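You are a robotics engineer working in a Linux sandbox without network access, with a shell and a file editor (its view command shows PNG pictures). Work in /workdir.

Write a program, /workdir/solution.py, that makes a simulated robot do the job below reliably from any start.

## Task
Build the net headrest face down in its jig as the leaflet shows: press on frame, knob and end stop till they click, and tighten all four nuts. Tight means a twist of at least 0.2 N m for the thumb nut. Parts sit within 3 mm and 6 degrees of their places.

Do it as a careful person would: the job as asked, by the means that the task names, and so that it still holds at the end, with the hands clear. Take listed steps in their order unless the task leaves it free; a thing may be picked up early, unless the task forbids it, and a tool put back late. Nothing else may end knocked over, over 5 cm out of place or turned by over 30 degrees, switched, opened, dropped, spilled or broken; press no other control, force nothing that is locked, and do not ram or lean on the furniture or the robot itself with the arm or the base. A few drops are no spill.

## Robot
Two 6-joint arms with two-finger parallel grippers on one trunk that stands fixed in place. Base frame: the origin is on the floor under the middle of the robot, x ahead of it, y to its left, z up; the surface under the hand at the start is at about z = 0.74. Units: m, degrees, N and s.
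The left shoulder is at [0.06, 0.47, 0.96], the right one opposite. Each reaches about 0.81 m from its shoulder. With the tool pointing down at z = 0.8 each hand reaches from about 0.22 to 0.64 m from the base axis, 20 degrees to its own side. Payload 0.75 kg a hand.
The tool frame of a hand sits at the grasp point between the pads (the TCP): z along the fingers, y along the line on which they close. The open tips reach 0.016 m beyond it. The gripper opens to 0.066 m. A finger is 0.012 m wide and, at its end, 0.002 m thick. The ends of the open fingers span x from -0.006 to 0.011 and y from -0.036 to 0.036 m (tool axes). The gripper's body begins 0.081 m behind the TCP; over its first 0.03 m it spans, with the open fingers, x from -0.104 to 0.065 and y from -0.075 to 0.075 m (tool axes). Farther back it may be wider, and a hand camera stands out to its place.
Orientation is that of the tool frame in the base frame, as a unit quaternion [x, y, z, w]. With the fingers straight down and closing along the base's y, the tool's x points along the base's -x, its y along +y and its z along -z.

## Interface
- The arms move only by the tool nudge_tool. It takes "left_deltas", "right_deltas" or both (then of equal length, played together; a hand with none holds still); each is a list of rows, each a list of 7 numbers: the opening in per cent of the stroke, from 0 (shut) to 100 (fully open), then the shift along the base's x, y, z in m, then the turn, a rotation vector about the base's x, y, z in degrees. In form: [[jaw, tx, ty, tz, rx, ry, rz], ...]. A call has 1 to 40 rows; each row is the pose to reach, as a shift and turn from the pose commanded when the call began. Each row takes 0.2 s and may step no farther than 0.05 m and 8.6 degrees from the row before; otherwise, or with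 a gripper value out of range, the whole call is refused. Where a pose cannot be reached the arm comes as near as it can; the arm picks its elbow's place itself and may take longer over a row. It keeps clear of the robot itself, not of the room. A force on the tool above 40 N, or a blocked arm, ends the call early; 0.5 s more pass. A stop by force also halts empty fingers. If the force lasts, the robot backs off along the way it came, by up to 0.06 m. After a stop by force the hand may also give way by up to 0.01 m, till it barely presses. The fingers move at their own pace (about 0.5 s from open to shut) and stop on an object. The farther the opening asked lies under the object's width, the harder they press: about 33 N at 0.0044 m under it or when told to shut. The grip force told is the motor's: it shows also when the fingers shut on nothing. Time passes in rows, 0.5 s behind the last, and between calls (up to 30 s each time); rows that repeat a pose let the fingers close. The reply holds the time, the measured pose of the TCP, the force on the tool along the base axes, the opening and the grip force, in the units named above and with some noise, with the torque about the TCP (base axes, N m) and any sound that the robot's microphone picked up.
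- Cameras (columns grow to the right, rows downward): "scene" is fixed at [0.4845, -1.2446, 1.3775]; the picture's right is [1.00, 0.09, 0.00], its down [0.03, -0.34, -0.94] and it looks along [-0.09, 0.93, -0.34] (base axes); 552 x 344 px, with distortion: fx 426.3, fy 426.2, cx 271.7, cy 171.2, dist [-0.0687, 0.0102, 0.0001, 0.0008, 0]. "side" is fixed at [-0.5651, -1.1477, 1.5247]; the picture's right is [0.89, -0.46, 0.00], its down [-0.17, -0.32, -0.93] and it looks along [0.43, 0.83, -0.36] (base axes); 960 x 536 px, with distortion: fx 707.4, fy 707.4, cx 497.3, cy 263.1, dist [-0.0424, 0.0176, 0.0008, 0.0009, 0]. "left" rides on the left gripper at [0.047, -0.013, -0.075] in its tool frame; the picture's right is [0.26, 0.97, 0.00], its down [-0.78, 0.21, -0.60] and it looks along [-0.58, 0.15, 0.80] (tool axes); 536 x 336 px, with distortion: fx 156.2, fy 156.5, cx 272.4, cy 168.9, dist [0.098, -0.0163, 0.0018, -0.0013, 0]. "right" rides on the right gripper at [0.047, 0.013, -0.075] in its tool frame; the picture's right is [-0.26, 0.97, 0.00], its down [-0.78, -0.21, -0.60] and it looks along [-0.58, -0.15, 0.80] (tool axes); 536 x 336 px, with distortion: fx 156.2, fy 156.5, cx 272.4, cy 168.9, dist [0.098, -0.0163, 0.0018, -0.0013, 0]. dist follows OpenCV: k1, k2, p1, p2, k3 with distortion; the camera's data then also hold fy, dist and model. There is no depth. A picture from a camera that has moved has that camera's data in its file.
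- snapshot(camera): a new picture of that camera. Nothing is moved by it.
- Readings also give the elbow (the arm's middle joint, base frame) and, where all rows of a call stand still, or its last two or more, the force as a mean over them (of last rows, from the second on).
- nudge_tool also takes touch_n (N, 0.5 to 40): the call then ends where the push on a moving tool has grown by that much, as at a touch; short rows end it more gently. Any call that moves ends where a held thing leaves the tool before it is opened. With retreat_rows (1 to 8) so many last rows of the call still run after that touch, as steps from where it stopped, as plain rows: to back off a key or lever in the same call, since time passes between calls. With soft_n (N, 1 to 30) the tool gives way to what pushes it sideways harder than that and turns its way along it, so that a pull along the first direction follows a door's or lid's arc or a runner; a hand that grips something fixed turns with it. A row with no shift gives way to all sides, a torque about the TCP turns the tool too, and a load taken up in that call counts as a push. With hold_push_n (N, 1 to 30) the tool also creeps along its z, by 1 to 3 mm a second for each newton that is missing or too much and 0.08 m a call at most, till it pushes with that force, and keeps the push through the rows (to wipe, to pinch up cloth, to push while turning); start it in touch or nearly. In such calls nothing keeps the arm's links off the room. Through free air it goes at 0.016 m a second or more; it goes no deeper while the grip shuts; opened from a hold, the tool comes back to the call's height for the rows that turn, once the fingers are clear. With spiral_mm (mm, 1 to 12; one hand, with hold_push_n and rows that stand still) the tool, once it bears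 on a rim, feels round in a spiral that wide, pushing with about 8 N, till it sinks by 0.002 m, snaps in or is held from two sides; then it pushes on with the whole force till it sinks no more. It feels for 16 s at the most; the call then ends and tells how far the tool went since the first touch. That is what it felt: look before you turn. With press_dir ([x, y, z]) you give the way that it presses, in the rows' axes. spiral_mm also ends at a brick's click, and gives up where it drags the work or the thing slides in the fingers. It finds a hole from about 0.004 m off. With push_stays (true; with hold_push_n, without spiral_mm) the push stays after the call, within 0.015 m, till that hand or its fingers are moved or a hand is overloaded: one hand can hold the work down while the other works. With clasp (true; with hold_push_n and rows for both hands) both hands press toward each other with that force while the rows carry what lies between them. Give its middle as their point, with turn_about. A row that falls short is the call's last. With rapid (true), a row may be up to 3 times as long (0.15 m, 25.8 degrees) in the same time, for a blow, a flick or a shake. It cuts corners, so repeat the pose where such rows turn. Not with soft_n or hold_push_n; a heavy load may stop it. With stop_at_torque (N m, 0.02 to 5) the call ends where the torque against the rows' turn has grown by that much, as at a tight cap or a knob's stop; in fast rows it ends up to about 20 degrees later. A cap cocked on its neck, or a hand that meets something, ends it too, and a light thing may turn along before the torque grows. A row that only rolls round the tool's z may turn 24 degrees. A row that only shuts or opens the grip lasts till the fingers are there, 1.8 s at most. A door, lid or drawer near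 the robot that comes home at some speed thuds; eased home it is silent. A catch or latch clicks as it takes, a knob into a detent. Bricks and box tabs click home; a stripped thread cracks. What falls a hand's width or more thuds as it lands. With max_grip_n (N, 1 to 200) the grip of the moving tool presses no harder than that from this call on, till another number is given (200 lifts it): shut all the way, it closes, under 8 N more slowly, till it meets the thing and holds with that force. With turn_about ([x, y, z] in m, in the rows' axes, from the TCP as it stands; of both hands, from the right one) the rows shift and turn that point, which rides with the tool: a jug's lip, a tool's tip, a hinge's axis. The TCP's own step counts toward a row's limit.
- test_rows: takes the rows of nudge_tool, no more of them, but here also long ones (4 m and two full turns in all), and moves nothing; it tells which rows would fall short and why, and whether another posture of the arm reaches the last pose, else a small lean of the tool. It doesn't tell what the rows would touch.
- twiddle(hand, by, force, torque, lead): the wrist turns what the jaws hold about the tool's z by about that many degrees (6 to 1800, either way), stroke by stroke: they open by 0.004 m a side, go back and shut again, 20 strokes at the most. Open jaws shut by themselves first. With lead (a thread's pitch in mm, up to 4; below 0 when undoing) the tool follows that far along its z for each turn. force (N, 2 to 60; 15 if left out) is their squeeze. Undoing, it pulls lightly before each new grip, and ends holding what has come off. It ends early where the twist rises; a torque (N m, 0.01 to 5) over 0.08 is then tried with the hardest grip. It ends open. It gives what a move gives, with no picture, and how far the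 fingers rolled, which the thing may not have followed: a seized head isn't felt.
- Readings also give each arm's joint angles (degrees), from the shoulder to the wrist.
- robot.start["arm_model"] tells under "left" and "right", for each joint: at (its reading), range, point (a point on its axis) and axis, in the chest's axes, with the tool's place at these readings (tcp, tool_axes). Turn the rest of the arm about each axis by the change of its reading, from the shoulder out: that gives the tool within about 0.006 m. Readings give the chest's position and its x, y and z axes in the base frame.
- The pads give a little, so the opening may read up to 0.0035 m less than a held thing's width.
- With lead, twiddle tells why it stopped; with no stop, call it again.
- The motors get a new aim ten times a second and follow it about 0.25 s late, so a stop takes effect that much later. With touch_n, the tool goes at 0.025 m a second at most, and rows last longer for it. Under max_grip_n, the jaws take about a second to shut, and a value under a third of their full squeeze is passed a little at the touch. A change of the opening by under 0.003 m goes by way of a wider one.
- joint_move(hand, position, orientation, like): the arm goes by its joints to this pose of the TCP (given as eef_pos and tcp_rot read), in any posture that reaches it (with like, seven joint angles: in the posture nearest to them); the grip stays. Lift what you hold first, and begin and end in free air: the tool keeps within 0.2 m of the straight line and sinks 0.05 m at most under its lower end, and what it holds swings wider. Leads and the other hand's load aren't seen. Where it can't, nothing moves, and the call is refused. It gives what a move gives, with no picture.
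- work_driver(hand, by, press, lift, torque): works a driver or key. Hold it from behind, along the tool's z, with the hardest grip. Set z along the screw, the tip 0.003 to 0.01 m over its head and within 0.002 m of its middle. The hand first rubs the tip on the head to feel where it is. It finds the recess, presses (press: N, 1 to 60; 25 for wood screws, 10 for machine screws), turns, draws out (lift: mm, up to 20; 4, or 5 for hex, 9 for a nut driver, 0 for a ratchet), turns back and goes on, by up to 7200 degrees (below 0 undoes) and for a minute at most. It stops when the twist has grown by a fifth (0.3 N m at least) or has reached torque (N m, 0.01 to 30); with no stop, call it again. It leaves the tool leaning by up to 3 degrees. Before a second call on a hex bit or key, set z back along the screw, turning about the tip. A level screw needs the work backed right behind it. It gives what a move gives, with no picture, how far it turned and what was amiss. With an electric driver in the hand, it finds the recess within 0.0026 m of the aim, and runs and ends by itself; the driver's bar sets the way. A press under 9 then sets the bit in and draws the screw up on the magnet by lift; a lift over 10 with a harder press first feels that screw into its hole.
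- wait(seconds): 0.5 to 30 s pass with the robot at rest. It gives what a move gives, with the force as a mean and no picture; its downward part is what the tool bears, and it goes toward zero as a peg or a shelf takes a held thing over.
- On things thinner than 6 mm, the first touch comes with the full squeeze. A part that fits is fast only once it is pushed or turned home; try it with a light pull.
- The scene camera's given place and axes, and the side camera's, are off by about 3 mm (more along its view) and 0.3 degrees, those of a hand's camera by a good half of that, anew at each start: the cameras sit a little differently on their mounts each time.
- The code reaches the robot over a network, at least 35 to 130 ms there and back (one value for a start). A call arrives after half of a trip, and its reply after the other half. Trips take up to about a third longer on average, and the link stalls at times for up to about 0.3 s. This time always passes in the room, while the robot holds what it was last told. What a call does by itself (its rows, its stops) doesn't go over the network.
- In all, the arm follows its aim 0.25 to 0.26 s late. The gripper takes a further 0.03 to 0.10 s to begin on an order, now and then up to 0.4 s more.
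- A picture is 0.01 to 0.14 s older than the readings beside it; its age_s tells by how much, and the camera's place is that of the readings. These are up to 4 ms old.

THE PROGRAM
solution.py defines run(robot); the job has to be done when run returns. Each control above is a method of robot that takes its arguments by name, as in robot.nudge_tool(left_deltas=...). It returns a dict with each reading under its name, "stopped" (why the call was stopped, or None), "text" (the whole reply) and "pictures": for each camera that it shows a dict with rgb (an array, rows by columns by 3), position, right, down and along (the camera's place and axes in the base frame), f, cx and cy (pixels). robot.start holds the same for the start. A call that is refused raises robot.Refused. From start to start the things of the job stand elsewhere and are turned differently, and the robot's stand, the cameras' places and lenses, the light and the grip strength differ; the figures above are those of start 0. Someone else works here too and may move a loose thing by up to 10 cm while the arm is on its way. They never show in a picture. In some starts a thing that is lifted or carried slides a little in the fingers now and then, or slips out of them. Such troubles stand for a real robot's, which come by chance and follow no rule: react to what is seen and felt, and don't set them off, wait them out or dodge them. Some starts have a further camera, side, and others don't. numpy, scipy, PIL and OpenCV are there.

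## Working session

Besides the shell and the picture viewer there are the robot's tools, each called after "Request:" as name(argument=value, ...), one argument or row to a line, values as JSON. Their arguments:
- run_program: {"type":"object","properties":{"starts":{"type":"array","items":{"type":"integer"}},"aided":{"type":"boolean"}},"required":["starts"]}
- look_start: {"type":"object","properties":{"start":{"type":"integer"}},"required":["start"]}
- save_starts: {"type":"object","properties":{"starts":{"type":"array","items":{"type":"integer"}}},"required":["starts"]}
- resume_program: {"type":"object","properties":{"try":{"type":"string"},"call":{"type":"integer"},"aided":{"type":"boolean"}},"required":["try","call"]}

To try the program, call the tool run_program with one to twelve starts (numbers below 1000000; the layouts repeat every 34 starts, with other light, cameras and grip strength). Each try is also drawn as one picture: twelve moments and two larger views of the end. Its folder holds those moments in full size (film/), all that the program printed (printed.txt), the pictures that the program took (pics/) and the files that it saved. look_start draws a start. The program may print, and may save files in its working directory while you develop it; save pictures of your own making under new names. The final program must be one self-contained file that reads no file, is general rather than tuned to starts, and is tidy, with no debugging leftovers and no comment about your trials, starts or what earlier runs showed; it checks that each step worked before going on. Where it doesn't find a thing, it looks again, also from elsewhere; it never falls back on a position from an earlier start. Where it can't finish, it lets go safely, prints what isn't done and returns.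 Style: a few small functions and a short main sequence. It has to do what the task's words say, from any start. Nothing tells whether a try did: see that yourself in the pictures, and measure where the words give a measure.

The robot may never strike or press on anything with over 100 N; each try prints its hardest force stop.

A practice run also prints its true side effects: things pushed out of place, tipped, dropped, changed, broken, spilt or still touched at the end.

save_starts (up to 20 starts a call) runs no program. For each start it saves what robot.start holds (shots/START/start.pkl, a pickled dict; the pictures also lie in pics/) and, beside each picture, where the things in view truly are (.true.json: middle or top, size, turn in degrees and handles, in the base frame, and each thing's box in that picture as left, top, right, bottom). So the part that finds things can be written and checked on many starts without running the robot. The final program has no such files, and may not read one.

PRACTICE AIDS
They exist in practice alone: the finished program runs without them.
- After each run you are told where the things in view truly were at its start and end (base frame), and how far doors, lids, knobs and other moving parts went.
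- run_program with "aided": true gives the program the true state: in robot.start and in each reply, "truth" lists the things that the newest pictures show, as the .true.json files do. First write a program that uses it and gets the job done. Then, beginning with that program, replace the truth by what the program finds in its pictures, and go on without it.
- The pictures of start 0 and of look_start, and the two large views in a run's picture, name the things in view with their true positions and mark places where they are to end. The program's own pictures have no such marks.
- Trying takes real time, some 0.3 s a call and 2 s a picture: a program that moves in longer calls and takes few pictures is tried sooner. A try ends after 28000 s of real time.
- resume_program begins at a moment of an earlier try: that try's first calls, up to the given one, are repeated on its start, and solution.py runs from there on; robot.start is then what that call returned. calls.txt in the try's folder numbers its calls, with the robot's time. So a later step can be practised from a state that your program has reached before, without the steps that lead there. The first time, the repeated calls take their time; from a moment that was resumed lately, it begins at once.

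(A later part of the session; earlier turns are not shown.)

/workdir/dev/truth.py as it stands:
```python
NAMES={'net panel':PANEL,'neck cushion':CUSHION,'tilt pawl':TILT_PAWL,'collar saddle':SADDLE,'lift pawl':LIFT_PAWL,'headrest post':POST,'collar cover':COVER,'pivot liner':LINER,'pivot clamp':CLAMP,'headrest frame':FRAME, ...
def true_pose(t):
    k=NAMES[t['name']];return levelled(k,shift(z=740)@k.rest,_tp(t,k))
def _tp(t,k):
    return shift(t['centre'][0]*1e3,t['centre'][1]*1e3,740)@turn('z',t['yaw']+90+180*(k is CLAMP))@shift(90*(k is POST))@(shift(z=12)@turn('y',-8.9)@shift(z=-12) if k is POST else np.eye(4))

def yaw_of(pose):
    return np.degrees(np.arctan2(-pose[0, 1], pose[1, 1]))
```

```bash
cd /workdir/dev; ls; wc -l src/*.py; cat mk.sh final.sh
```

```text
__pycache__
a.py
a.txt
ag.py
armfit.py
b.txt
ba.py
boot.pkl
boot.py
cal.pkl
cal.py
cases.pkl
cm.py
d16.py
dn.py
dv.py
dz.py
e.py
e1.py
e30.py
e31.py
e32.py
e33.py
e34.py
ed.py
ends.py
f.sh
fc.py
final.py
final.sh
final_030.py
fr.py
fr2.py
fr3.py
frames.pkl
fs.py
ft.py
geo.py
gr.pkl
gr.py
hd.py
held.pkl
held_r.pkl
hs.py
ins.py
jig.pkl
jigba.py
jw.py
lag.py
leaflet.png
leaflet_flat.png
lib.py
m.png
main1.py
main2.py
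main3.py
main4.py
main5.py
main6.py
mk.sh
mo.py
mock.py
mockx.py
models.py
mosaic.py
nz.py
old_kin.py
pba.py
po.py
post.pkl
q.py
q2.py
rec.py
rec.sh
rel.pkl
rel.py
rg.py
rows.pkl
rs.py
seen.pkl
sl.py
sn.py
src
src_023
src_024
src_025
src_026
src_027
src_029
src_030
st.py
stand.pkl
sv.py
sw.py
t.py
t2.py
t3.py
tail.py
tl.py
top.py
tq.py
truth.py
vz.py
x1.py
x2.py
x3.py
x4.py
x5.py
x6.py
x7.py
x8.py
x_head.py
xlib.py
   229 src/a_geometry.py
   219 src/b_parts.py
   154 src/c_vision.py
   127 src/d_kinematics.py
   144 src/e_arm.py
   361 src/f_plan.py
   104 src/g_cell.py
   416 src/h_survey.py
   260 src/i_build.py
    28 src/j_main.py
  2042 total
#!/bin/bash
# mk.sh main.py "RESUME=None;LAST=3"
cd /workdir/dev; (cat src/*.py truth.py; echo "RESUME=None;LAST=99;$2"; [ -n "$1" ] && cat $1; cat tail.py) > ../solution.py; python -m py_compile ../solution.py
#!/bin/bash
# builds the clean program into /workdir/dev/final.py
cd /workdir/dev; cat src/*.py | grep -v "^ *note(" > final.py; python -m py_compile final.py; wc -l final.py; awk 'length>120' final.py
python - <<'P'
import re,ast,collections
s=open('final.py').read();n=collections.Counter(re.findall(r'[A-Za-z_]\w*',s))
D=set()
for x in ast.walk(ast.parse(s)):
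    if isinstance(x,(ast.FunctionDef,ast.ClassDef)): D.add(x.name)
    if isinstance(x,ast.Name) and isinstance(x.ctx,ast.Store): D.add(x.id)
    if isinstance(x,ast.Attribute) and isinstance(x.ctx,ast.Store) and len(re.findall(r'\.'+x.attr+r'\b',s))<2: print('attr',x.attr)
print('unused',[d for d in D if n[d]<2])
P
```

```bash
cd /workdir/dev; cat src/i_build.py
```

```text
# ---------------------------------------------------------------- handling

def track_held(cell, arm, view):
    """Measures how the held part sits in the fingers, in which it may have slid down or swung."""
    part, pads = arm.held, arm.tool() @ shift(*PAD)
    part.pose, downward = arm.tool() @ inv(arm.anchor), np.r_[pads[2, :3] * [1, 0, 1], 0, 0, 0]
    firm = np.diag(np.square([0.8, 0.6, 0.25, 1, 1.5, 1])) + 0.7 * np.outer(downward, downward)
    sliding = np.diag(np.square([2, 0.6, 2, 1.5, 9, 1.5])) + 16 * np.outer(downward, downward)
    pose, share = cell.locate([view], part, firm, pads)
    slid, slid_share = cell.locate([view], part, sliding, pads, 20)
    note('held', to_twist(inv(pads) @ pose @ inv(part.pose) @ pads), share, to_twist(inv(pads) @ slid @ inv(part.pose) @ pads), slid_share)
    moved = np.subtract(*(view.project(apply(each, part.kind.balls[:, :3])) for each in (slid, pose)))
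    gain = slid_share - share + (contrast(view, Part(part.kind, slid)) - contrast(view, Part(part.kind, pose))) / 2
    risen = max((slid @ inv(pose) @ pads - pads)[2, 3], 0)
    if slid_share > 0.45 and gain > 0.15 + 0.04 * risen and np.median(np.linalg.norm(moved, axis=1)) > 2:
        pose, arm.anchor = slid, inv(slid) @ arm.tool()
    part.pose, arm.grip = pose, inv(pose) @ arm.tool()


def pick_up(cell, plan):
    arm, part = cell.arms[plan.hand], plan.part
    note('plan', part.kind.name, plan.hand, plan.cost, plan.grip[:3, 3], Rotation.from_matrix(plan.grip[:3, :3]).as_euler('ZXY', True), plan.goal[:3, 3])
    arm.jaws, part.pose = plan.opening, plan.start
    clear = apply(part.pose, part.kind.balls[:, :3])[:, 2].max() - apply(part.pose @ plan.grip, PAD)[2] + 14
    for height, doubt, reach in ((clear + 50, 6, 18), (clear + 12, 2.5, 10), (clear - 3, 1.5, 8)):
        if height > clear + 20:
            cell.travel(arm, shift(z=height) @ part.pose @ plan.grip)
        else:
            arm.glide(shift(z=height) @ part.pose @ plan.grip, learn=True)
        pose, share = cell.locate([cell.look(arm)], part, [doubt, doubt, 0.5, 0.25, 0.25, doubt], reach=reach)
        note('seen', offset(part.pose, pose), share)
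        if share < 0.31 + part.kind.size.max() / 1400:
            cell.forget(part, part.fallen())
            raise Trouble(f"the {part.kind.name} isn't where it was")
        part.pose = levelled(part.kind, part.pose, pose)
    part.pose = pose
    arm.glide(pose @ plan.grip, step=7)
    note('at grip', offset(pose @ plan.grip, arm.tool()))
    if 1.8 < np.linalg.norm(offset(pose @ plan.grip, arm.tool())[:3]) < 6:
        arm.glide(pose @ plan.grip)
        note('closer', offset(pose @ plan.grip, arm.tool()))
    arm.set_jaws(0)
    note('width', arm.opening, plan.width, offset(pose @ plan.grip, arm.tool()))
    if abs(arm.opening + 1.5 - plan.width) > 3.5:
        cell.forget(part, dropped=True)
        raise Trouble(f"the fingers missed the {part.kind.name}")
    pads = plan.grip @ shift(*PAD)
    slack = to_twist(inv(pose @ pads) @ arm.tool() @ shift(*PAD))
    arm.held = part
    arm.grip = arm.anchor = pads @ from_twist(slack * [1, 0, 1, 0, 1, 0]) @ inv(shift(*PAD))
    arm.lift(30)
    track_held(cell, arm, cell.look(arm))


def let_go(arm):
    arm.held = None
    arm.set_jaws(arm.opening + 8)
    arm.lift(40)


def put_down(cell, arm, spot, doubtful):
    """Lays the held part on a spot; where it is doubtful how it then lies, it will be looked at again."""
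    part = arm.held
    cell.travel(arm, shift(z=20) @ spot @ laying_grip(arm, spot))
    track_held(cell, arm, cell.look(arm))
    arm.glide(*shift(z=[10, -1]) @ spot @ laying_grip(arm, spot), step=6, short=9)
    part.pose = levelled(part.kind, spot, part.pose)
    let_go(arm)
    if doubtful:
        cell.forget(part, dropped=True)


def find_seat(cell, views, seat):
    """Where the pictures show a seat, whose base has some play."""
    pose, _ = cell.locate(views, cell.fitted(seat.base), [0.7, 0.7, 0.2, 0.05, 0.05, 0.3], seat.place(), 4)
    return pose @ seat.pose


def sight(cell, arm, seat, twin):
    """The tool pose that puts the held part, turned by twin, into its seat, from a picture of both."""
    view = cell.look(arm)
    track_held(cell, arm, view)
    tips = min(4, 130 / np.abs(arm.held.kind.balls).max()) * np.mgrid[-1:1:9j, -1:1:9j].reshape(2, -1)
    goals = find_seat(cell, [view], seat) @ twin @ turn("x", tips[0]) @ turn("y", tips[1]) @ arm.grip
    short = -cell.calibration.room(arm.hand, shift(z=-4) @ goals)
    goal = goals[np.argmin(np.hypot(*tips) + 5 * short.clip(0))]
    if clearance(shift(z=seat.sunk) @ goal, gripper_balls(arm.opening), cell.bodies(arm.held)) < -3:
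        raise Trouble(f"the {seat.kind.name} has slid too far in the fingers")
    return goal


def push_home(cell, arm, seat, twin, goal, slack):
    """Pushes a part down its guides, harder each time, and tells whether it clicked or came to the bottom."""
    x, y, z = offset(goal, arm.tool())[:3]
    bottom = shift(x, y, min(seat.sunk or -4, z - 1.5)) @ goal
    for push in seat.snaps or (0, 3):
        arm.glide(bottom, step=4, short=9, push=push)
        landed = offset(sight(cell, arm, seat, twin) @ inv(arm.grip), arm.held.pose)
        note('down', landed, seat.sunk, cell.clicks())
        down = landed[2] < seat.sunk + slack and np.hypot(*landed[:2]) < 5 and np.abs(landed[3:]).max() < 7
        if cell.clicks() > 0 or down and not seat.snaps:
            return True
        if np.hypot(*landed[:2]) > 3.5 or landed[2] < -3:
            return False
    return landed[2] < 1.5


def insert(cell, arm, seat, twin):
    """Sets the held part into its guides, trying round the spot where it lands on their rim."""
    hover, pushes = seat.entry + 3 + 0.02 * np.abs(seat.kind.balls).max(), 0
    cell.travel(arm, shift(z=hover + 25) @ seat.place() @ twin @ arm.grip)
    arm.glide(shift(z=hover + 8) @ sight(cell, arm, seat, twin), step=8, learn=True)
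    goal = sight(cell, arm, seat, twin)
    for attempt in range(16):
        aim = shift(*apply(turn("z", 137.5 * attempt), (0.45 * np.sqrt(attempt) * (attempt % 4 > 0), 0, 0)))
        arm.glide(*shift(z=[hover + 6, hover]) @ aim @ goal, step=7, learn=True)
        goal = sight(cell, arm, seat, twin)
        arm.glide(shift(z=seat.entry - 7) @ aim @ goal, step=3)
        landed = offset(goal @ inv(arm.grip), arm.held.pose)
        note('in', aim[:2, 3], landed, seat.entry)
        skid = max(np.hypot(*landed[:2]) - 2, 0) * bool(seat.snaps)
        if cell.clicks() > 0 or landed[2] + skid < seat.entry - 2.5 + 0.1 * attempt:
            if push_home(cell, arm, seat, twin, goal, min(2.7 + attempt / 4, 4)):
                return
            pushes += 1
            if pushes == (2 if seat.snaps else 6):
                break
    raise Trouble(f"the {seat.kind.name} doesn't go into its place")


def move_aside(cell, plan):
    fallen = plan.part.fallen()
    pick_up(cell, plan)
    put_down(cell, cell.arms[plan.hand], plan.goal, doubtful=fallen)


def fetch(cell, seat):
    """Picks a part up in a grip that can bring it to its seat, and returns the plan for that."""
    for detours_left in range(9, -1, -1):
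        find_missing(cell)
        plan, last = plan_next(cell, seat, detours_left)
        if last:
            pick_up(cell, plan)
            return plan
        move_aside(cell, plan)
    raise Trouble(f"no hand gets a grip on the {seat.kind.name}")


def sits_right(cell, arm, part, proud):
    """Whether a part is level in its seat and proud by so much, seen from where the hand is or else from all round."""
    def shown_by(views, least):
        part.pose = due = find_seat(cell, views, part.seat) @ shift(z=proud)
        pose, share = cell.locate(views, part, [0.8, 0.8, 2.5, 3, 3, 1.5])
        error = offset(due @ shift(*part.kind.middle), pose @ shift(*part.kind.middle))
        note('rest', error, share)
        part.pose = part.seat.place() @ shift(z=proud)
        return share > least and -4 < error[2] < slack and np.hypot(*error[:2]) < 3.5 and np.abs(error[3:]).max() < 5

    slack, tips_easily = 6 if part.kind is CUSHION else 2.8, part.kind in (TILT_PAWL, LINER)
    if not tips_easily and shown_by([cell.look(arm)], 0.6):
        return True
    return shown_by(look_round(cell, part.middle(), 130 + part.kind.size.max() / 3), 0.5 if tips_easily else 0.4)


def bring(cell, seat):
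    """Brings a part to its seat and leaves it there."""
    plan = fetch(cell, seat)
    arm, part = cell.arms[plan.hand], plan.part
    if seat.snaps:
        arm.clicks -= cell.clicks()
    try:
        insert(cell, arm, seat, inv(seat.place()) @ plan.goal)
    except Trouble:
        if cell.clicks() < 1:
            raise
    part.seat, part.fitter, part.pose = seat, arm, seat.place() @ shift(z=part.proud())
    arm.clicks -= bool(seat.snaps)
    let_go(arm)
    return part


def press_home(cell):
    """Presses with the fingertips on the parts that have to click, while a click is due; tells whether none is."""
    for seat, spot in 2 * [(seat, spot) for seat in SEATS[::-1] if cell.seated(seat) for spot in seat.spots]:
        if cell.clicks() < 0 and (plan := plan_press(cell, apply(seat.place(), spot))):
            arm, tool = cell.arms[plan[0]], plan[1]
            arm.jaws = 4
            cell.travel(arm, shift(z=25) @ tool)
            cell.look(arm)
            for push in seat.snaps:
                if cell.clicks() < 0:
                    arm.glide(shift(z=-3) @ tool, step=5, short=9, push=push)
                    note('press', seat.kind.name, spot, push, offset(tool, arm.tool()), tilt_of(-tool), cell.clicks())
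            arm.lift(35)
    return cell.clicks() >= 0


def stroke(arm, nut, tools, torque, slow=False):
    """Grips a nut afresh and turns it through the tool's poses; tells whether its twist rose to the torque."""
    def reached():
        return np.argmin([np.linalg.norm(offset(arm.tool(), tool)) for tool in tools])

    tools, starting = shift(z=max(nut.proud(), 1.2)) @ tools, nut.turned < 450
    arm.glide(*tools[reached()::-1], step=6, learn=True)
    if np.linalg.norm(offset(arm.tool(), tools[0])[:3]) > 3:
        note('again', offset(tools[0], arm.tool()))
        arm.glide(*shift(z=[14, 0]) @ tools[0], step=6, learn=True)
    arm.set_jaws(0)
    if abs(arm.opening - 24.5) > 2.5 or nut.turned > 4000:
        raise Trouble("a thumb nut doesn't screw down")
    stopped = not arm.glide(*shift(z=-1) @ tools[1:7 if slow else None], short=9, bear=4.5 * starting,
                            swing=2 if slow else 3.8 if starting else 7.6, stop_at_torque=torque)
    nut.turned += SWING * reached()
    note('turn', arm.opening, reached(), offset(tools[reached()], arm.tool()), torque, stopped)
    arm.set_jaws(NUT_JAWS)
    return stopped


def tighten(cell, nut):
    """Spins a nut down stroke by stroke till it is tight, and proves that with a slow, harder stroke."""
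    hand, tools = plan_strokes(cell, nut, nut.seat.place())
    arm, tight = cell.arms[hand], False
    note('strokes', hand, len(tools), tools[0][:3, 2])
    arm.jaws = NUT_JAWS
    cell.travel(arm, shift(z=34) @ tools[0])
    tools = shift(*offset(nut.seat.place(), find_seat(cell, [cell.look(arm)], nut.seat))[:2]) @ tools
    while not tight:
        tight = stroke(arm, nut, tools, 0.22) and any(stroke(arm, nut, tools, torque, True) for torque in (0.32, 0.23))
    arm.lift(40)
    note('turned', nut.turned)
    if not sits_right(cell, arm, nut, 0):
        raise Trouble("a thumb nut is stiff before it is down")


def fit_part(cell, seat):
    part = cell.seated(seat) or bring(cell, seat)
    if not (press_home(cell) if seat.snaps else part.turned > 720 or sits_right(cell, part.fitter, part, part.proud())):
        cell.forget(part, dropped=True)
        raise Trouble(f"the {part.kind.name} doesn't sit right")
    if part.kind is NUT:
        tighten(cell, part)
    if not press_home(cell):
        raise Trouble("a part that came loose doesn't click again")


def recover(cell):
    """Lays down what a hand still holds, and opens and lifts the hands."""
    for arm in cell.arms.values():
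        for _ in range(3):
            with contextlib.suppress(Trouble):
                if arm.held and arm.opening > 5:
                    arm.lift(35)
                    put_down(cell, arm, plan_laying(cell, arm), doubtful=True)
        if arm.held:
            cell.forget(arm.held, dropped=True)
        if arm.jaws == 0:
            with contextlib.suppress(Trouble):
                let_go(arm)
```

```bash
cd /workdir/dev; cat src/f_plan.py src/j_main.py
```

```text
# ---------------------------------------------------------------- planning

TILTS, ROLLS = np.arange(-56, 57, 8.0), (-14, -8, 0, 8, 14)
SPARES = ((20, 0), (11, 0.7), (6, 15))
DETOUR = 4.0
SWING, NUT_JAWS, THREAD = 7.5, 37.0, 5.7
FOLDING = np.array([0, -1, 1.2, 0, -0.2, 0])


def clearance(poses, balls, bodies, enough=10.0):
    """For each pose of the balls, their least distance from the bodies and the table, up to enough."""
    centres = apply(poses, balls[:, :3])
    radii = np.broadcast_to(balls[:, 3], centres.shape[:-1])
    gaps = np.minimum(centres[..., 2] - radii, enough)
    corners = list(itertools.product(*zip(centres.reshape(-1, 3).min(0), centres.reshape(-1, 3).max(0))))
    for shape, pose in bodies:
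        box, margin = apply(inv(pose), corners), radii.max() + enough
        if (box.min(0) < shape.high + margin).all() and (box.max(0) > shape.low - margin).all():
            local = apply(inv(pose), centres)
            near = np.maximum(shape.low - local, local - shape.high).max(-1) - radii < gaps
            gaps[near] = np.minimum(gaps[near], shape.distance(local[near]) - radii[near])
    return gaps.min(-1)


def padded_gripper(opening, padding=5.0):
    """The gripper's balls, with more room to spare the farther they are from the fingertips."""
    balls = gripper_balls(opening)
    balls[:, 3] += padding * (16 - balls[:, 2]).clip(0, 100) / 100
    return balls


def grip_pose(x, y, z, top, yaw, width, roll):
    """The tool's poses on a part for all the tilts, with the lowest corner of the fingertips at the height z."""
    opening = width * np.cos(np.radians(roll)) + (top - z) * np.sin(np.radians(abs(roll)))
    lean = turn("x", roll) @ turn("y", 180 - TILTS) @ inv(shift(*PAD))
    tips = apply(lean, TIPS - [0, np.sign(roll) * opening / 2, 0])
    aside = -np.sign(roll) * width / 2 - tips[..., 1].mean(-1)
    return shift(x, y) @ turn("z", yaw) @ shift(0, aside, z - tips[..., 2].min(-1)) @ lean, opening


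@functools.cache
def grips_of(kind):
    """The tool poses, openings and costs of all the ways to hold a kind of part."""
    poses, openings, costs = [], [], []
    flips, rolls = (0,) if 180 in kind.twins else HALF_TURN, (0,) if kind.twins == ROUND else ROLLS
    for (x, y, z, top, yaw, width, cost), flip, roll in itertools.product(kind.grips, flips, rolls):
        if top - z - width * np.tan(np.radians(abs(roll))) > 2:
            grips, opening = grip_pose(x, y, z, top, yaw + flip, width, roll)
            fits = clearance(shift(z=100) @ grips, padded_gripper(opening + 12), [(kind.shape, shift(z=100))]) > 0
            leaning = ((TILTS - kind.lean) / 30) ** 2 + (TILTS.clip(16) / 16 - 1) ** 2 / 2 + abs(roll) / 2
            poses += list(grips[fits])
            openings += [opening] * fits.sum()
            costs += list(cost + leaning[fits])
    return np.array(poses), np.array(openings), np.array(costs)


@functools.cache
def all_grips_of(kind):
    """The same with grips from all other sides too, for a part that has fallen over."""
    poses, openings, costs = map(list, grips_of(kind))
    length = kind.size * (kind.size == kind.size.max()) * (kind.size > 60)
    closings = [np.eye(4), ACROSS] + [turn("z", 90)] * (kind.twins != ROUND)
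    for closing, angle, flip, back, share in itertools.product(
            closings, range(0, 360, 15), (0,) if 180 in kind.twins else HALF_TURN, (-2, 2.5, 5.5),
            (-0.3, 0, 0.3) if length.any() else (0,)):
        pose = (shift(*kind.middle + share * length) @ closing @ turn("y", angle) @ turn("z", flip)
                @ inv(shift(*PAD) @ shift(z=back)))
        x, y, z = (apply(inv(pose), kind.shape.skin[0]) - TIPS.mean(0)).T
        y = y[(z < -0.5) & (np.abs(x) < 7.5 - 0.3 * z)]
        if len(y) > 9 and np.ptp(y) < 48:
            pose = pose @ shift(y=(y.max() + y.min()) / 2)
            if clearance(shift(z=300) @ pose, padded_gripper(np.ptp(y) + 12), [(kind.shape, shift(z=300))]) > 0:
                poses.append(pose)
                openings.append(int(np.ptp(y)))
                costs.append(1 + ((back + 2) / 5) ** 2 + 8 * abs(share))
    return np.array(poses), np.array(openings), np.array(costs)


@functools.cache
def skew_grips_of(kind):
    """The same with each grip leaning toward either finger too, for a part that has fallen into a narrow place."""
    poses, openings, costs = all_grips_of(kind)
    leans, skew = shift(*PAD) @ turn("x", [0, -12, 12]) @ inv(shift(*PAD)), np.array([[0], [1], [1]])
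    return np.vstack(poses @ leans[:, None]), np.ravel(openings + 1.5 * skew), np.ravel(costs + 6 * skew)


def reach_costs(cell, hand, tools):
    room = np.minimum(*(cell.calibration.room(hand, shift(z=z) @ tools) for z in (-3, 30)))
    strain = 1.5 * (1 - room / 15).clip(0) ** 2 + 10 * (1 - room / 6).clip(0) ** 2
    return np.where(room > 0, (tilt_of(-tools) / 60) ** 4 + strain, np.inf)


def stand_costs(cell, hand, tools, balls):
    """What it costs that the robot, going by its own readings, would find the hand close to its stand."""
    read = links(hand, cell.calibration.readings(hand, tools).T)[-1]
    return 30 * (1 - clearance(read, balls, [(STAND, np.eye(4))], 18) / 18) ** 2


def grip_costs(cell, hand, kind, ways, pose, bodies, spare, lowest=0.0):
    """For each twin and grip, what it costs to come down on a part at pose with jaws that are wider by spare."""
    grips, widths, _ = ways(kind)
    tools, tight = (pose @ turn("z", kind.twins))[:, None] @ grips, spare == SPARES[-1][0]
    costs = reach_costs(cell, hand, tools) + 1.5 * cell.repeats(hand, tools)
    for width in set(widths):
        some = np.isfinite(costs) & (widths == width)
        if some.any():
            balls = padded_gripper(min(width + spare, STROKE), 0 if tight else 5)
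            gap = clearance(shift(z=[lowest, lowest + 12, 32]) @ tools[some][:, None], balls, bodies, 4).min(-1)
            cramped = 1.5 * (1 - gap / 4) ** 2 - 4 * gap.clip(None, 0) + stand_costs(cell, hand, tools[some], balls)
            costs[some] += np.where(gap > (-7 if tight else 0), cramped, np.inf)
    return costs


class Plan:
    """A way for one hand to take a part from one pose to another."""

    def __init__(self, cell, hand, part, start, goal, sunk=0.0):
        kind, hemmed_in = part.kind, part.distance(*cell.jig.body()) < 45
        ways = grips_of if not part.fallen() else skew_grips_of if hemmed_in else all_grips_of
        (grips, widths, costs), bodies = ways(kind), cell.obstacles(part)
        take = np.array([grip_costs(cell, hand, kind, ways, start, bodies, spare) + extra
                         for spare, extra in SPARES[:2 + part.fallen()]])
        put = grip_costs(cell, hand, kind, ways, goal, bodies, 6.5, sunk)
        self.take_costs, self.put_costs = costs + take.min((0, 1)), costs + put.min(0)
        k = np.argmin(self.take_costs + put.min(0))
        spare, twin = np.unravel_index(take[..., k].argmin(), take.shape[:2])
        self.hand, self.part, self.cost = hand, part, self.take_costs[k] + put[:, k].min()
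        self.grips = turn("z", kind.twins)[:, None] @ grips
        self.grip, self.width, self.opening = grips[k], widths[k], min(widths[k] + SPARES[spare][0], STROKE)
        self.start = start @ turn("z", kind.twins[twin])
        self.goal = goal @ turn("z", kind.twins[put[:, k].argmin()])


def cheapest(plans):
    return min(plans, key=lambda plan: plan.cost)


def plan_carry(cell, *what):
    return cheapest(Plan(cell, hand, *what) for hand in SHOULDERS)


def table_spots(kind, rest):
    """Some poses in which a kind of part could rest on the table, and the points that it would cover there."""
    x, y, yaw = np.random.default_rng(0).uniform((-280, -480, 0), (90, 480, 360), (4000, 3)).T
    spots = shift(x, y) @ turn("z", yaw) @ rest
    covered = apply(spots, kind.balls[:, :3])[..., :2]
    on_table = ((covered > (-291, -570)) & (covered < (290, 570))).all((1, 2))
    return spots[on_table], covered[on_table]


def table_gaps(x, y, shape, pose):
    """How far the points of a grid on the table are from a body."""
    return shape.distance(apply(inv(pose), [level_grid(x, y, z) for z in (3, 25)])).min(0)


def room_beside(covered, shape, pose):
    """For each set of points on the table, their least distance from a body."""
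    gaps = table_gaps(np.arange(-300, 300, 5), np.arange(-600, 600, 5), shape, pose)
    return values_at(gaps.T, (covered + [300, 600]) / 5).min(1)


def free_spots(cell, part, rest, reserved=()):
    """Poses in which a part could rest clear of everything, and what their lack of room costs."""
    spots, covered = table_spots(part.kind, rest)
    room = np.min([room_beside(covered, *body) for body in [*cell.obstacles(part), *reserved]], axis=0)
    return spots[room > 12], (1 - room[room > 12] / 35).clip(0) * 2 + (-230 - spots[room > 12, 0, 3]).clip(0) / 40


def spot_costs(cell, plans, spots, costs):
    """Roughly what it costs to have a part on each spot in a hand, given each plan's costs of its grips."""
    options = []
    for plan, own in zip(plans, costs):
        own = np.broadcast_to(own, plan.grips.shape[:2]).ravel()
        some = np.argsort(own)[:16 + 2 * len(plan.grips)]
        tools = spots[:, None] @ plan.grips.reshape(-1, 4, 4)[some]
        total = reach_costs(cell, plan.hand, tools) + own[some]
        tools, total = tools[range(len(spots)), total.argmin(1)], total.min(1)
        if (reached := np.isfinite(total)).any():
            total[reached] += 5 * (clearance(tools[reached], padded_gripper(30), cell.obstacles(plan.part), 1) < -1)
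        options.append(total)
    return np.min(options, axis=0)


def stopover_costs(cell, plans, spots):
    """Roughly what it costs to lay a part on each spot and to take it on from there."""
    return (spot_costs(cell, plans, spots, [plan.take_costs for plan in plans]) / 3
            + spot_costs(cell, plans, spots, [plan.put_costs for plan in plans]))


def plan_stopover(cell, part, seat, limit=np.inf, reserved=()):
    """A carry to the free spot from which the part is best taken to its seat, if that costs less than limit."""
    plans, best = [Plan(cell, hand, part, part.pose, seat.place(), seat.sunk) for hand in SHOULDERS], None
    spots, cramped = free_spots(cell, part, part.kind.rest, reserved)
    guesses = stopover_costs(cell, plans, spots) + cramped
    for k in np.argsort(guesses)[:8]:
        if guesses[k] + 0.5 < limit:
            first = plan_carry(cell, part, part.pose, spots[k])
            second = plan_carry(cell, part, spots[k], seat.place(), seat.sunk)
            cost = max(first.cost / 3, first.cost - 6) + second.cost + cramped[k]
            if cost < limit:
                best, limit = first, cost
    return best


def plan_removal(cell, part, *reserved):
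    """A carry to a spot where a part can wait for its turn."""
    return plan_stopover(cell, part, seat_of(part.kind), reserved=[(OVERHANG, np.eye(4)), *reserved])


def shut_in(cell, seat):
    """The loose parts that could hardly be taken any more once a seat is filled."""
    def cost(part, bodies):
        return min((grips_of(part.kind)[2] + grip_costs(cell, hand, part.kind, grips_of, part.pose, bodies, 16)).min()
                   for hand in SHOULDERS)

    fixed, added = cell.obstacles(*cell.loose()), (seat.kind.room, seat.place())
    return [part for part in cell.loose() if part.kind is not seat.kind and part.distance(*added) < 170
            and (part.distance(*added) < 8 or cost(part, [*fixed, added]) > cost(part, fixed) + DETOUR)]


def plan_room(cell, part, spot, needed):
    """A carry that takes away the nearest of the other parts within the needed distance of this one at a spot."""
    gaps = {other: other.distance(part.kind.shape, spot) for other in cell.loose() if other is not part}
    moves = (plan_removal(cell, other, (part.kind.shape, spot))
             for other in sorted(gaps, key=gaps.get) if gaps[other] < needed)
    return next(filter(None, moves), None)


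def plan_clearing(cell, part, plans):
    """A carry that makes room to grip a part, or else at a spot where it could change hands."""
    if np.isinf([plan.take_costs for plan in plans]).all():
        return plan_room(cell, part, part.pose, 120)
    spots, covered = table_spots(part.kind, part.kind.rest)
    free = np.min([room_beside(covered, *body) for body in cell.obstacles(*cell.loose())], axis=0) > 15
    crowd = sum(room_beside(covered[free], *other.body()) < 20 for other in cell.loose() if other is not part)
    return plan_room(cell, part, spots[free][np.argmin(stopover_costs(cell, plans, spots[free]) + DETOUR * crowd)], 20)


def plan_righting(cell, part):
    """A carry that lays a fallen part in the open, right way up or else so that the next carry can turn it further."""
    plans, onward = [Plan(cell, hand, part, part.pose, part.pose) for hand in SHOULDERS], 0
    for rests in filter(None, part.kind.rests):
        options, leans = [(np.inf, None)], []
        for rest in rests:
            tools = rest @ plans[0].grips
            lean = np.where(clearance(tools, padded_gripper(30), []) > 0, (tilt_of(-tools) / 60) ** 4, np.inf)
            spots, guesses = free_spots(cell, part, rest, [(OVERHANG, np.eye(4))])
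            guesses += spot_costs(cell, plans, spots, [plan.take_costs + lean for plan in plans])
            guesses += spot_costs(cell, plans, spots, [onward + lean] * 2)
            for k in np.argsort(guesses)[:min(4, np.isfinite(guesses).sum())]:
                there = [Plan(cell, hand, part, part.pose, spots[k]) for hand in SHOULDERS]
                cost = cheapest(there).cost + min((plan.put_costs + onward).min() for plan in there)
                options.append((cost + guesses[k] + apply(rest, part.kind.middle)[2] / 4, cheapest(there)))
            leans.append(lean.min(0))
        if plan := min(options, key=lambda option: option[0])[1]:
            return plan
        onward = np.min(leans, axis=0)
    return None


def laying_grip(arm, rest):
    """The grip on the held part, swung back in the fingers as far as the hand needs to keep off the table."""
    grips = arm.grip @ shift(*PAD) @ turn("y", sorted(range(-60, 61, 3), key=abs)) @ inv(shift(*PAD))
    hand = np.array([ball for ball in gripper_balls(arm.opening) if ball[2] < -80])
    return grips[np.argmax(clearance(rest @ grips, hand, [], 5))]


def plan_laying(cell, arm):
    """A spot nearby where the hand can lay its part down, the way it holds it."""
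    part = arm.held
    rests = [rest @ turn("z", twin) for rests in part.kind.rests for rest in rests for twin in part.kind.twins]
    spots, costs = free_spots(cell, part, max(rests, key=lambda rest: rest[2, :3] @ part.pose[2, :3]))
    tools = spots @ laying_grip(arm, spots[0])
    costs += reach_costs(cell, arm.hand, tools) + np.linalg.norm((spots - part.pose)[:, :2, 3], axis=1) / 150
    some = np.argsort(costs)[:200]
    gaps = clearance(shift(z=4) @ tools[some], padded_gripper(arm.opening + 10), cell.obstacles(part))
    return spots[some[np.argmin(costs[some] - gaps)]]


def plan_next(cell, seat, detours_left):
    """The next carry toward filling a seat, and whether it is the last."""
    for part in filter(Part.fallen, cell.loose()):
        if plan := plan_righting(cell, part) or plan_room(cell, part, part.pose, 60):
            return plan, False
    for part in shut_in(cell, seat) if detours_left else ():
        if plan := plan_removal(cell, part):
            return plan, False
    plans = {part: [Plan(cell, hand, part, part.pose, seat.place(), seat.sunk) for hand in SHOULDERS]
             for part in cell.loose(seat.kind)}
    direct = cheapest(sum(plans.values(), []))
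    limit = direct.cost - DETOUR
    best = min(plan.put_costs.min() for plan in plans[direct.part])
    if detours_left and limit > best:
        detours = [plan_stopover(cell, part, seat, limit) for part in plans]
        if limit > best + 2 * DETOUR and not any(detours):
            detours = [plan_clearing(cell, direct.part, plans[direct.part])]
        if any(detours):
            return cheapest(filter(None, detours)), False
    if np.isinf(limit):
        raise Trouble(f"no hand gets a grip on the {seat.kind.name}")
    return direct, True


def plan_strokes(cell, nut, place):
    """The hand, and the tool's poses, for a long clockwise stroke round a nut's axis."""
    grips, _, costs = grips_of(NUT)
    tools, options = (place @ turn("z", -np.arange(0, 360, SWING)))[:, None] @ grips, []
    gaps = clearance(tools, padded_gripper(NUT_JAWS), cell.obstacles(nut), 4)
    cramped = np.where(gaps > 1, (1 - gaps / 4) ** 2, np.inf)
    for hand in SHOULDERS:
        worst = cost = costs + 2 * reach_costs(cell, hand, tools) + cramped
        for steps in range(1, 25):
            worst = np.maximum(worst, np.roll(cost, -steps, 0))
            first, k = np.unravel_index(worst.argmin(), worst.shape)
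            options.append((worst[first, k] + 60 / steps, hand, np.roll(tools[:, k], -first, 0)[:steps + 1]))
    return min(options, key=lambda option: option[0])[1:]


def plan_press(cell, spot):
    """The hand, and the tool's pose, for bearing on a spot with the fingertips, if there is one."""
    tools = np.vstack([grip_pose(*spot, spot[2], yaw, 0, 0)[0] for yaw in range(0, 360, 15)])
    gaps = clearance(shift(z=7) @ tools, padded_gripper(4), cell.obstacles(), 6)
    options = [(cost + 6 - gap, hand, tool) for hand in SHOULDERS
               for cost, gap, tool in zip(reach_costs(cell, hand, tools), gaps, tools) if gap > 1 and np.isfinite(cost)]
    return min(options, key=lambda option: option[0])[1:] if options else None


def skim(tools, balls, bodies, margin, lifts):
    """Raises the lifts of a row of tool poses till the balls pass over the bodies, on gentle slopes."""
    low = np.ones(len(tools), bool)
    for _ in range(32):
        if low.any():
            low[low] = clearance(shift(z=lifts[low]) @ tools[low], balls, bodies, margin) < margin - 0.1
            lifts = lifts + 6 * low
    heights, way = tools[:, 2, 3] + lifts, np.arange(len(tools))
    return (heights - 25 * (np.abs(way - way[:, None]) - 1).clip(0)).max(1) - tools[:, 2, 3]


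def plan_path(cell, arm, goal):
    """Joint postures that lead the arm to the goal posture with room to spare, carrying what it holds low."""
    calibration, hand, bodies = cell.calibration, arm.hand, cell.obstacles(arm.held)
    balls, margin, options = padded_gripper(max(arm.opening, arm.jaws)), 24, []
    if arm.held:
        points = apply(inv(arm.grip), arm.held.kind.balls[:, :3])
        balls, margin = np.vstack([balls, np.c_[points, 1 + 0.12 * np.linalg.norm(points - PAD, axis=1)]]), 14
    for fold in (0, 12, 25, 40):
        turned = np.abs(goal - arm.joints)
        shares = np.linspace(0, 1, 3 + int(max(turned[:3].max() / 3.5, turned.max() / 8, fold / 3)))[:, None]
        swing = arm.joints + shares * (goal - arm.joints) + np.sin(np.pi * shares) * fold * FOLDING
        tools, lifts = np.array([calibration.tool(hand, joints) for joints in swing]), np.zeros(len(swing))
        if arm.held:
            lifts[1:-1] = margin - clearance(tools[1:-1], balls, [], np.inf)
        tools = np.array([tools[0], *shift(z=skim(tools, balls, bodies, margin, lifts)) @ tools, tools[-1]])
        poses = np.vstack([steps_to(a, b, 40, 12) for a, b in zip(tools, tools[1:])])
        path = [calibration.joints(hand, pose).clip(*LIMITS) for pose in poses]
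        gap = clearance(np.array([calibration.tool(hand, joints) for joints in path[:-1]]), balls, bodies).min()
        options.append((gap - fold / 20, path))
        if gap > 9:
            break
    return max(options, key=lambda option: option[0])[1]

# ---------------------------------------------------------------- the job

def persist(cell, job, *what):
    """Does a job, and begins it afresh, a few times over, where it goes wrong."""
    cell.visited.clear()
    for _ in range(8):
        try:
            return job(cell, *what)
        except (Trouble, ValueError) as trouble:
            print(f"Trying again: {trouble}")
            recover(cell)
    raise Trouble("a step keeps going wrong")


def run(robot):
    cell, to_do = Cell(robot), list(SEATS)
    try:
        persist(cell, find_jig)
        for arm in cell.arms.values():
            persist(cell, calibrate, arm)
        while to_do:
            persist(cell, fit_part, to_do[0])
            to_do.pop(0)
    except Trouble:
        print("Not fitted:", ", ".join(seat.kind.name for seat in to_do))
    for arm in cell.arms.values():
        with contextlib.suppress(Trouble):
            persist(cell, Cell.park, arm)
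```

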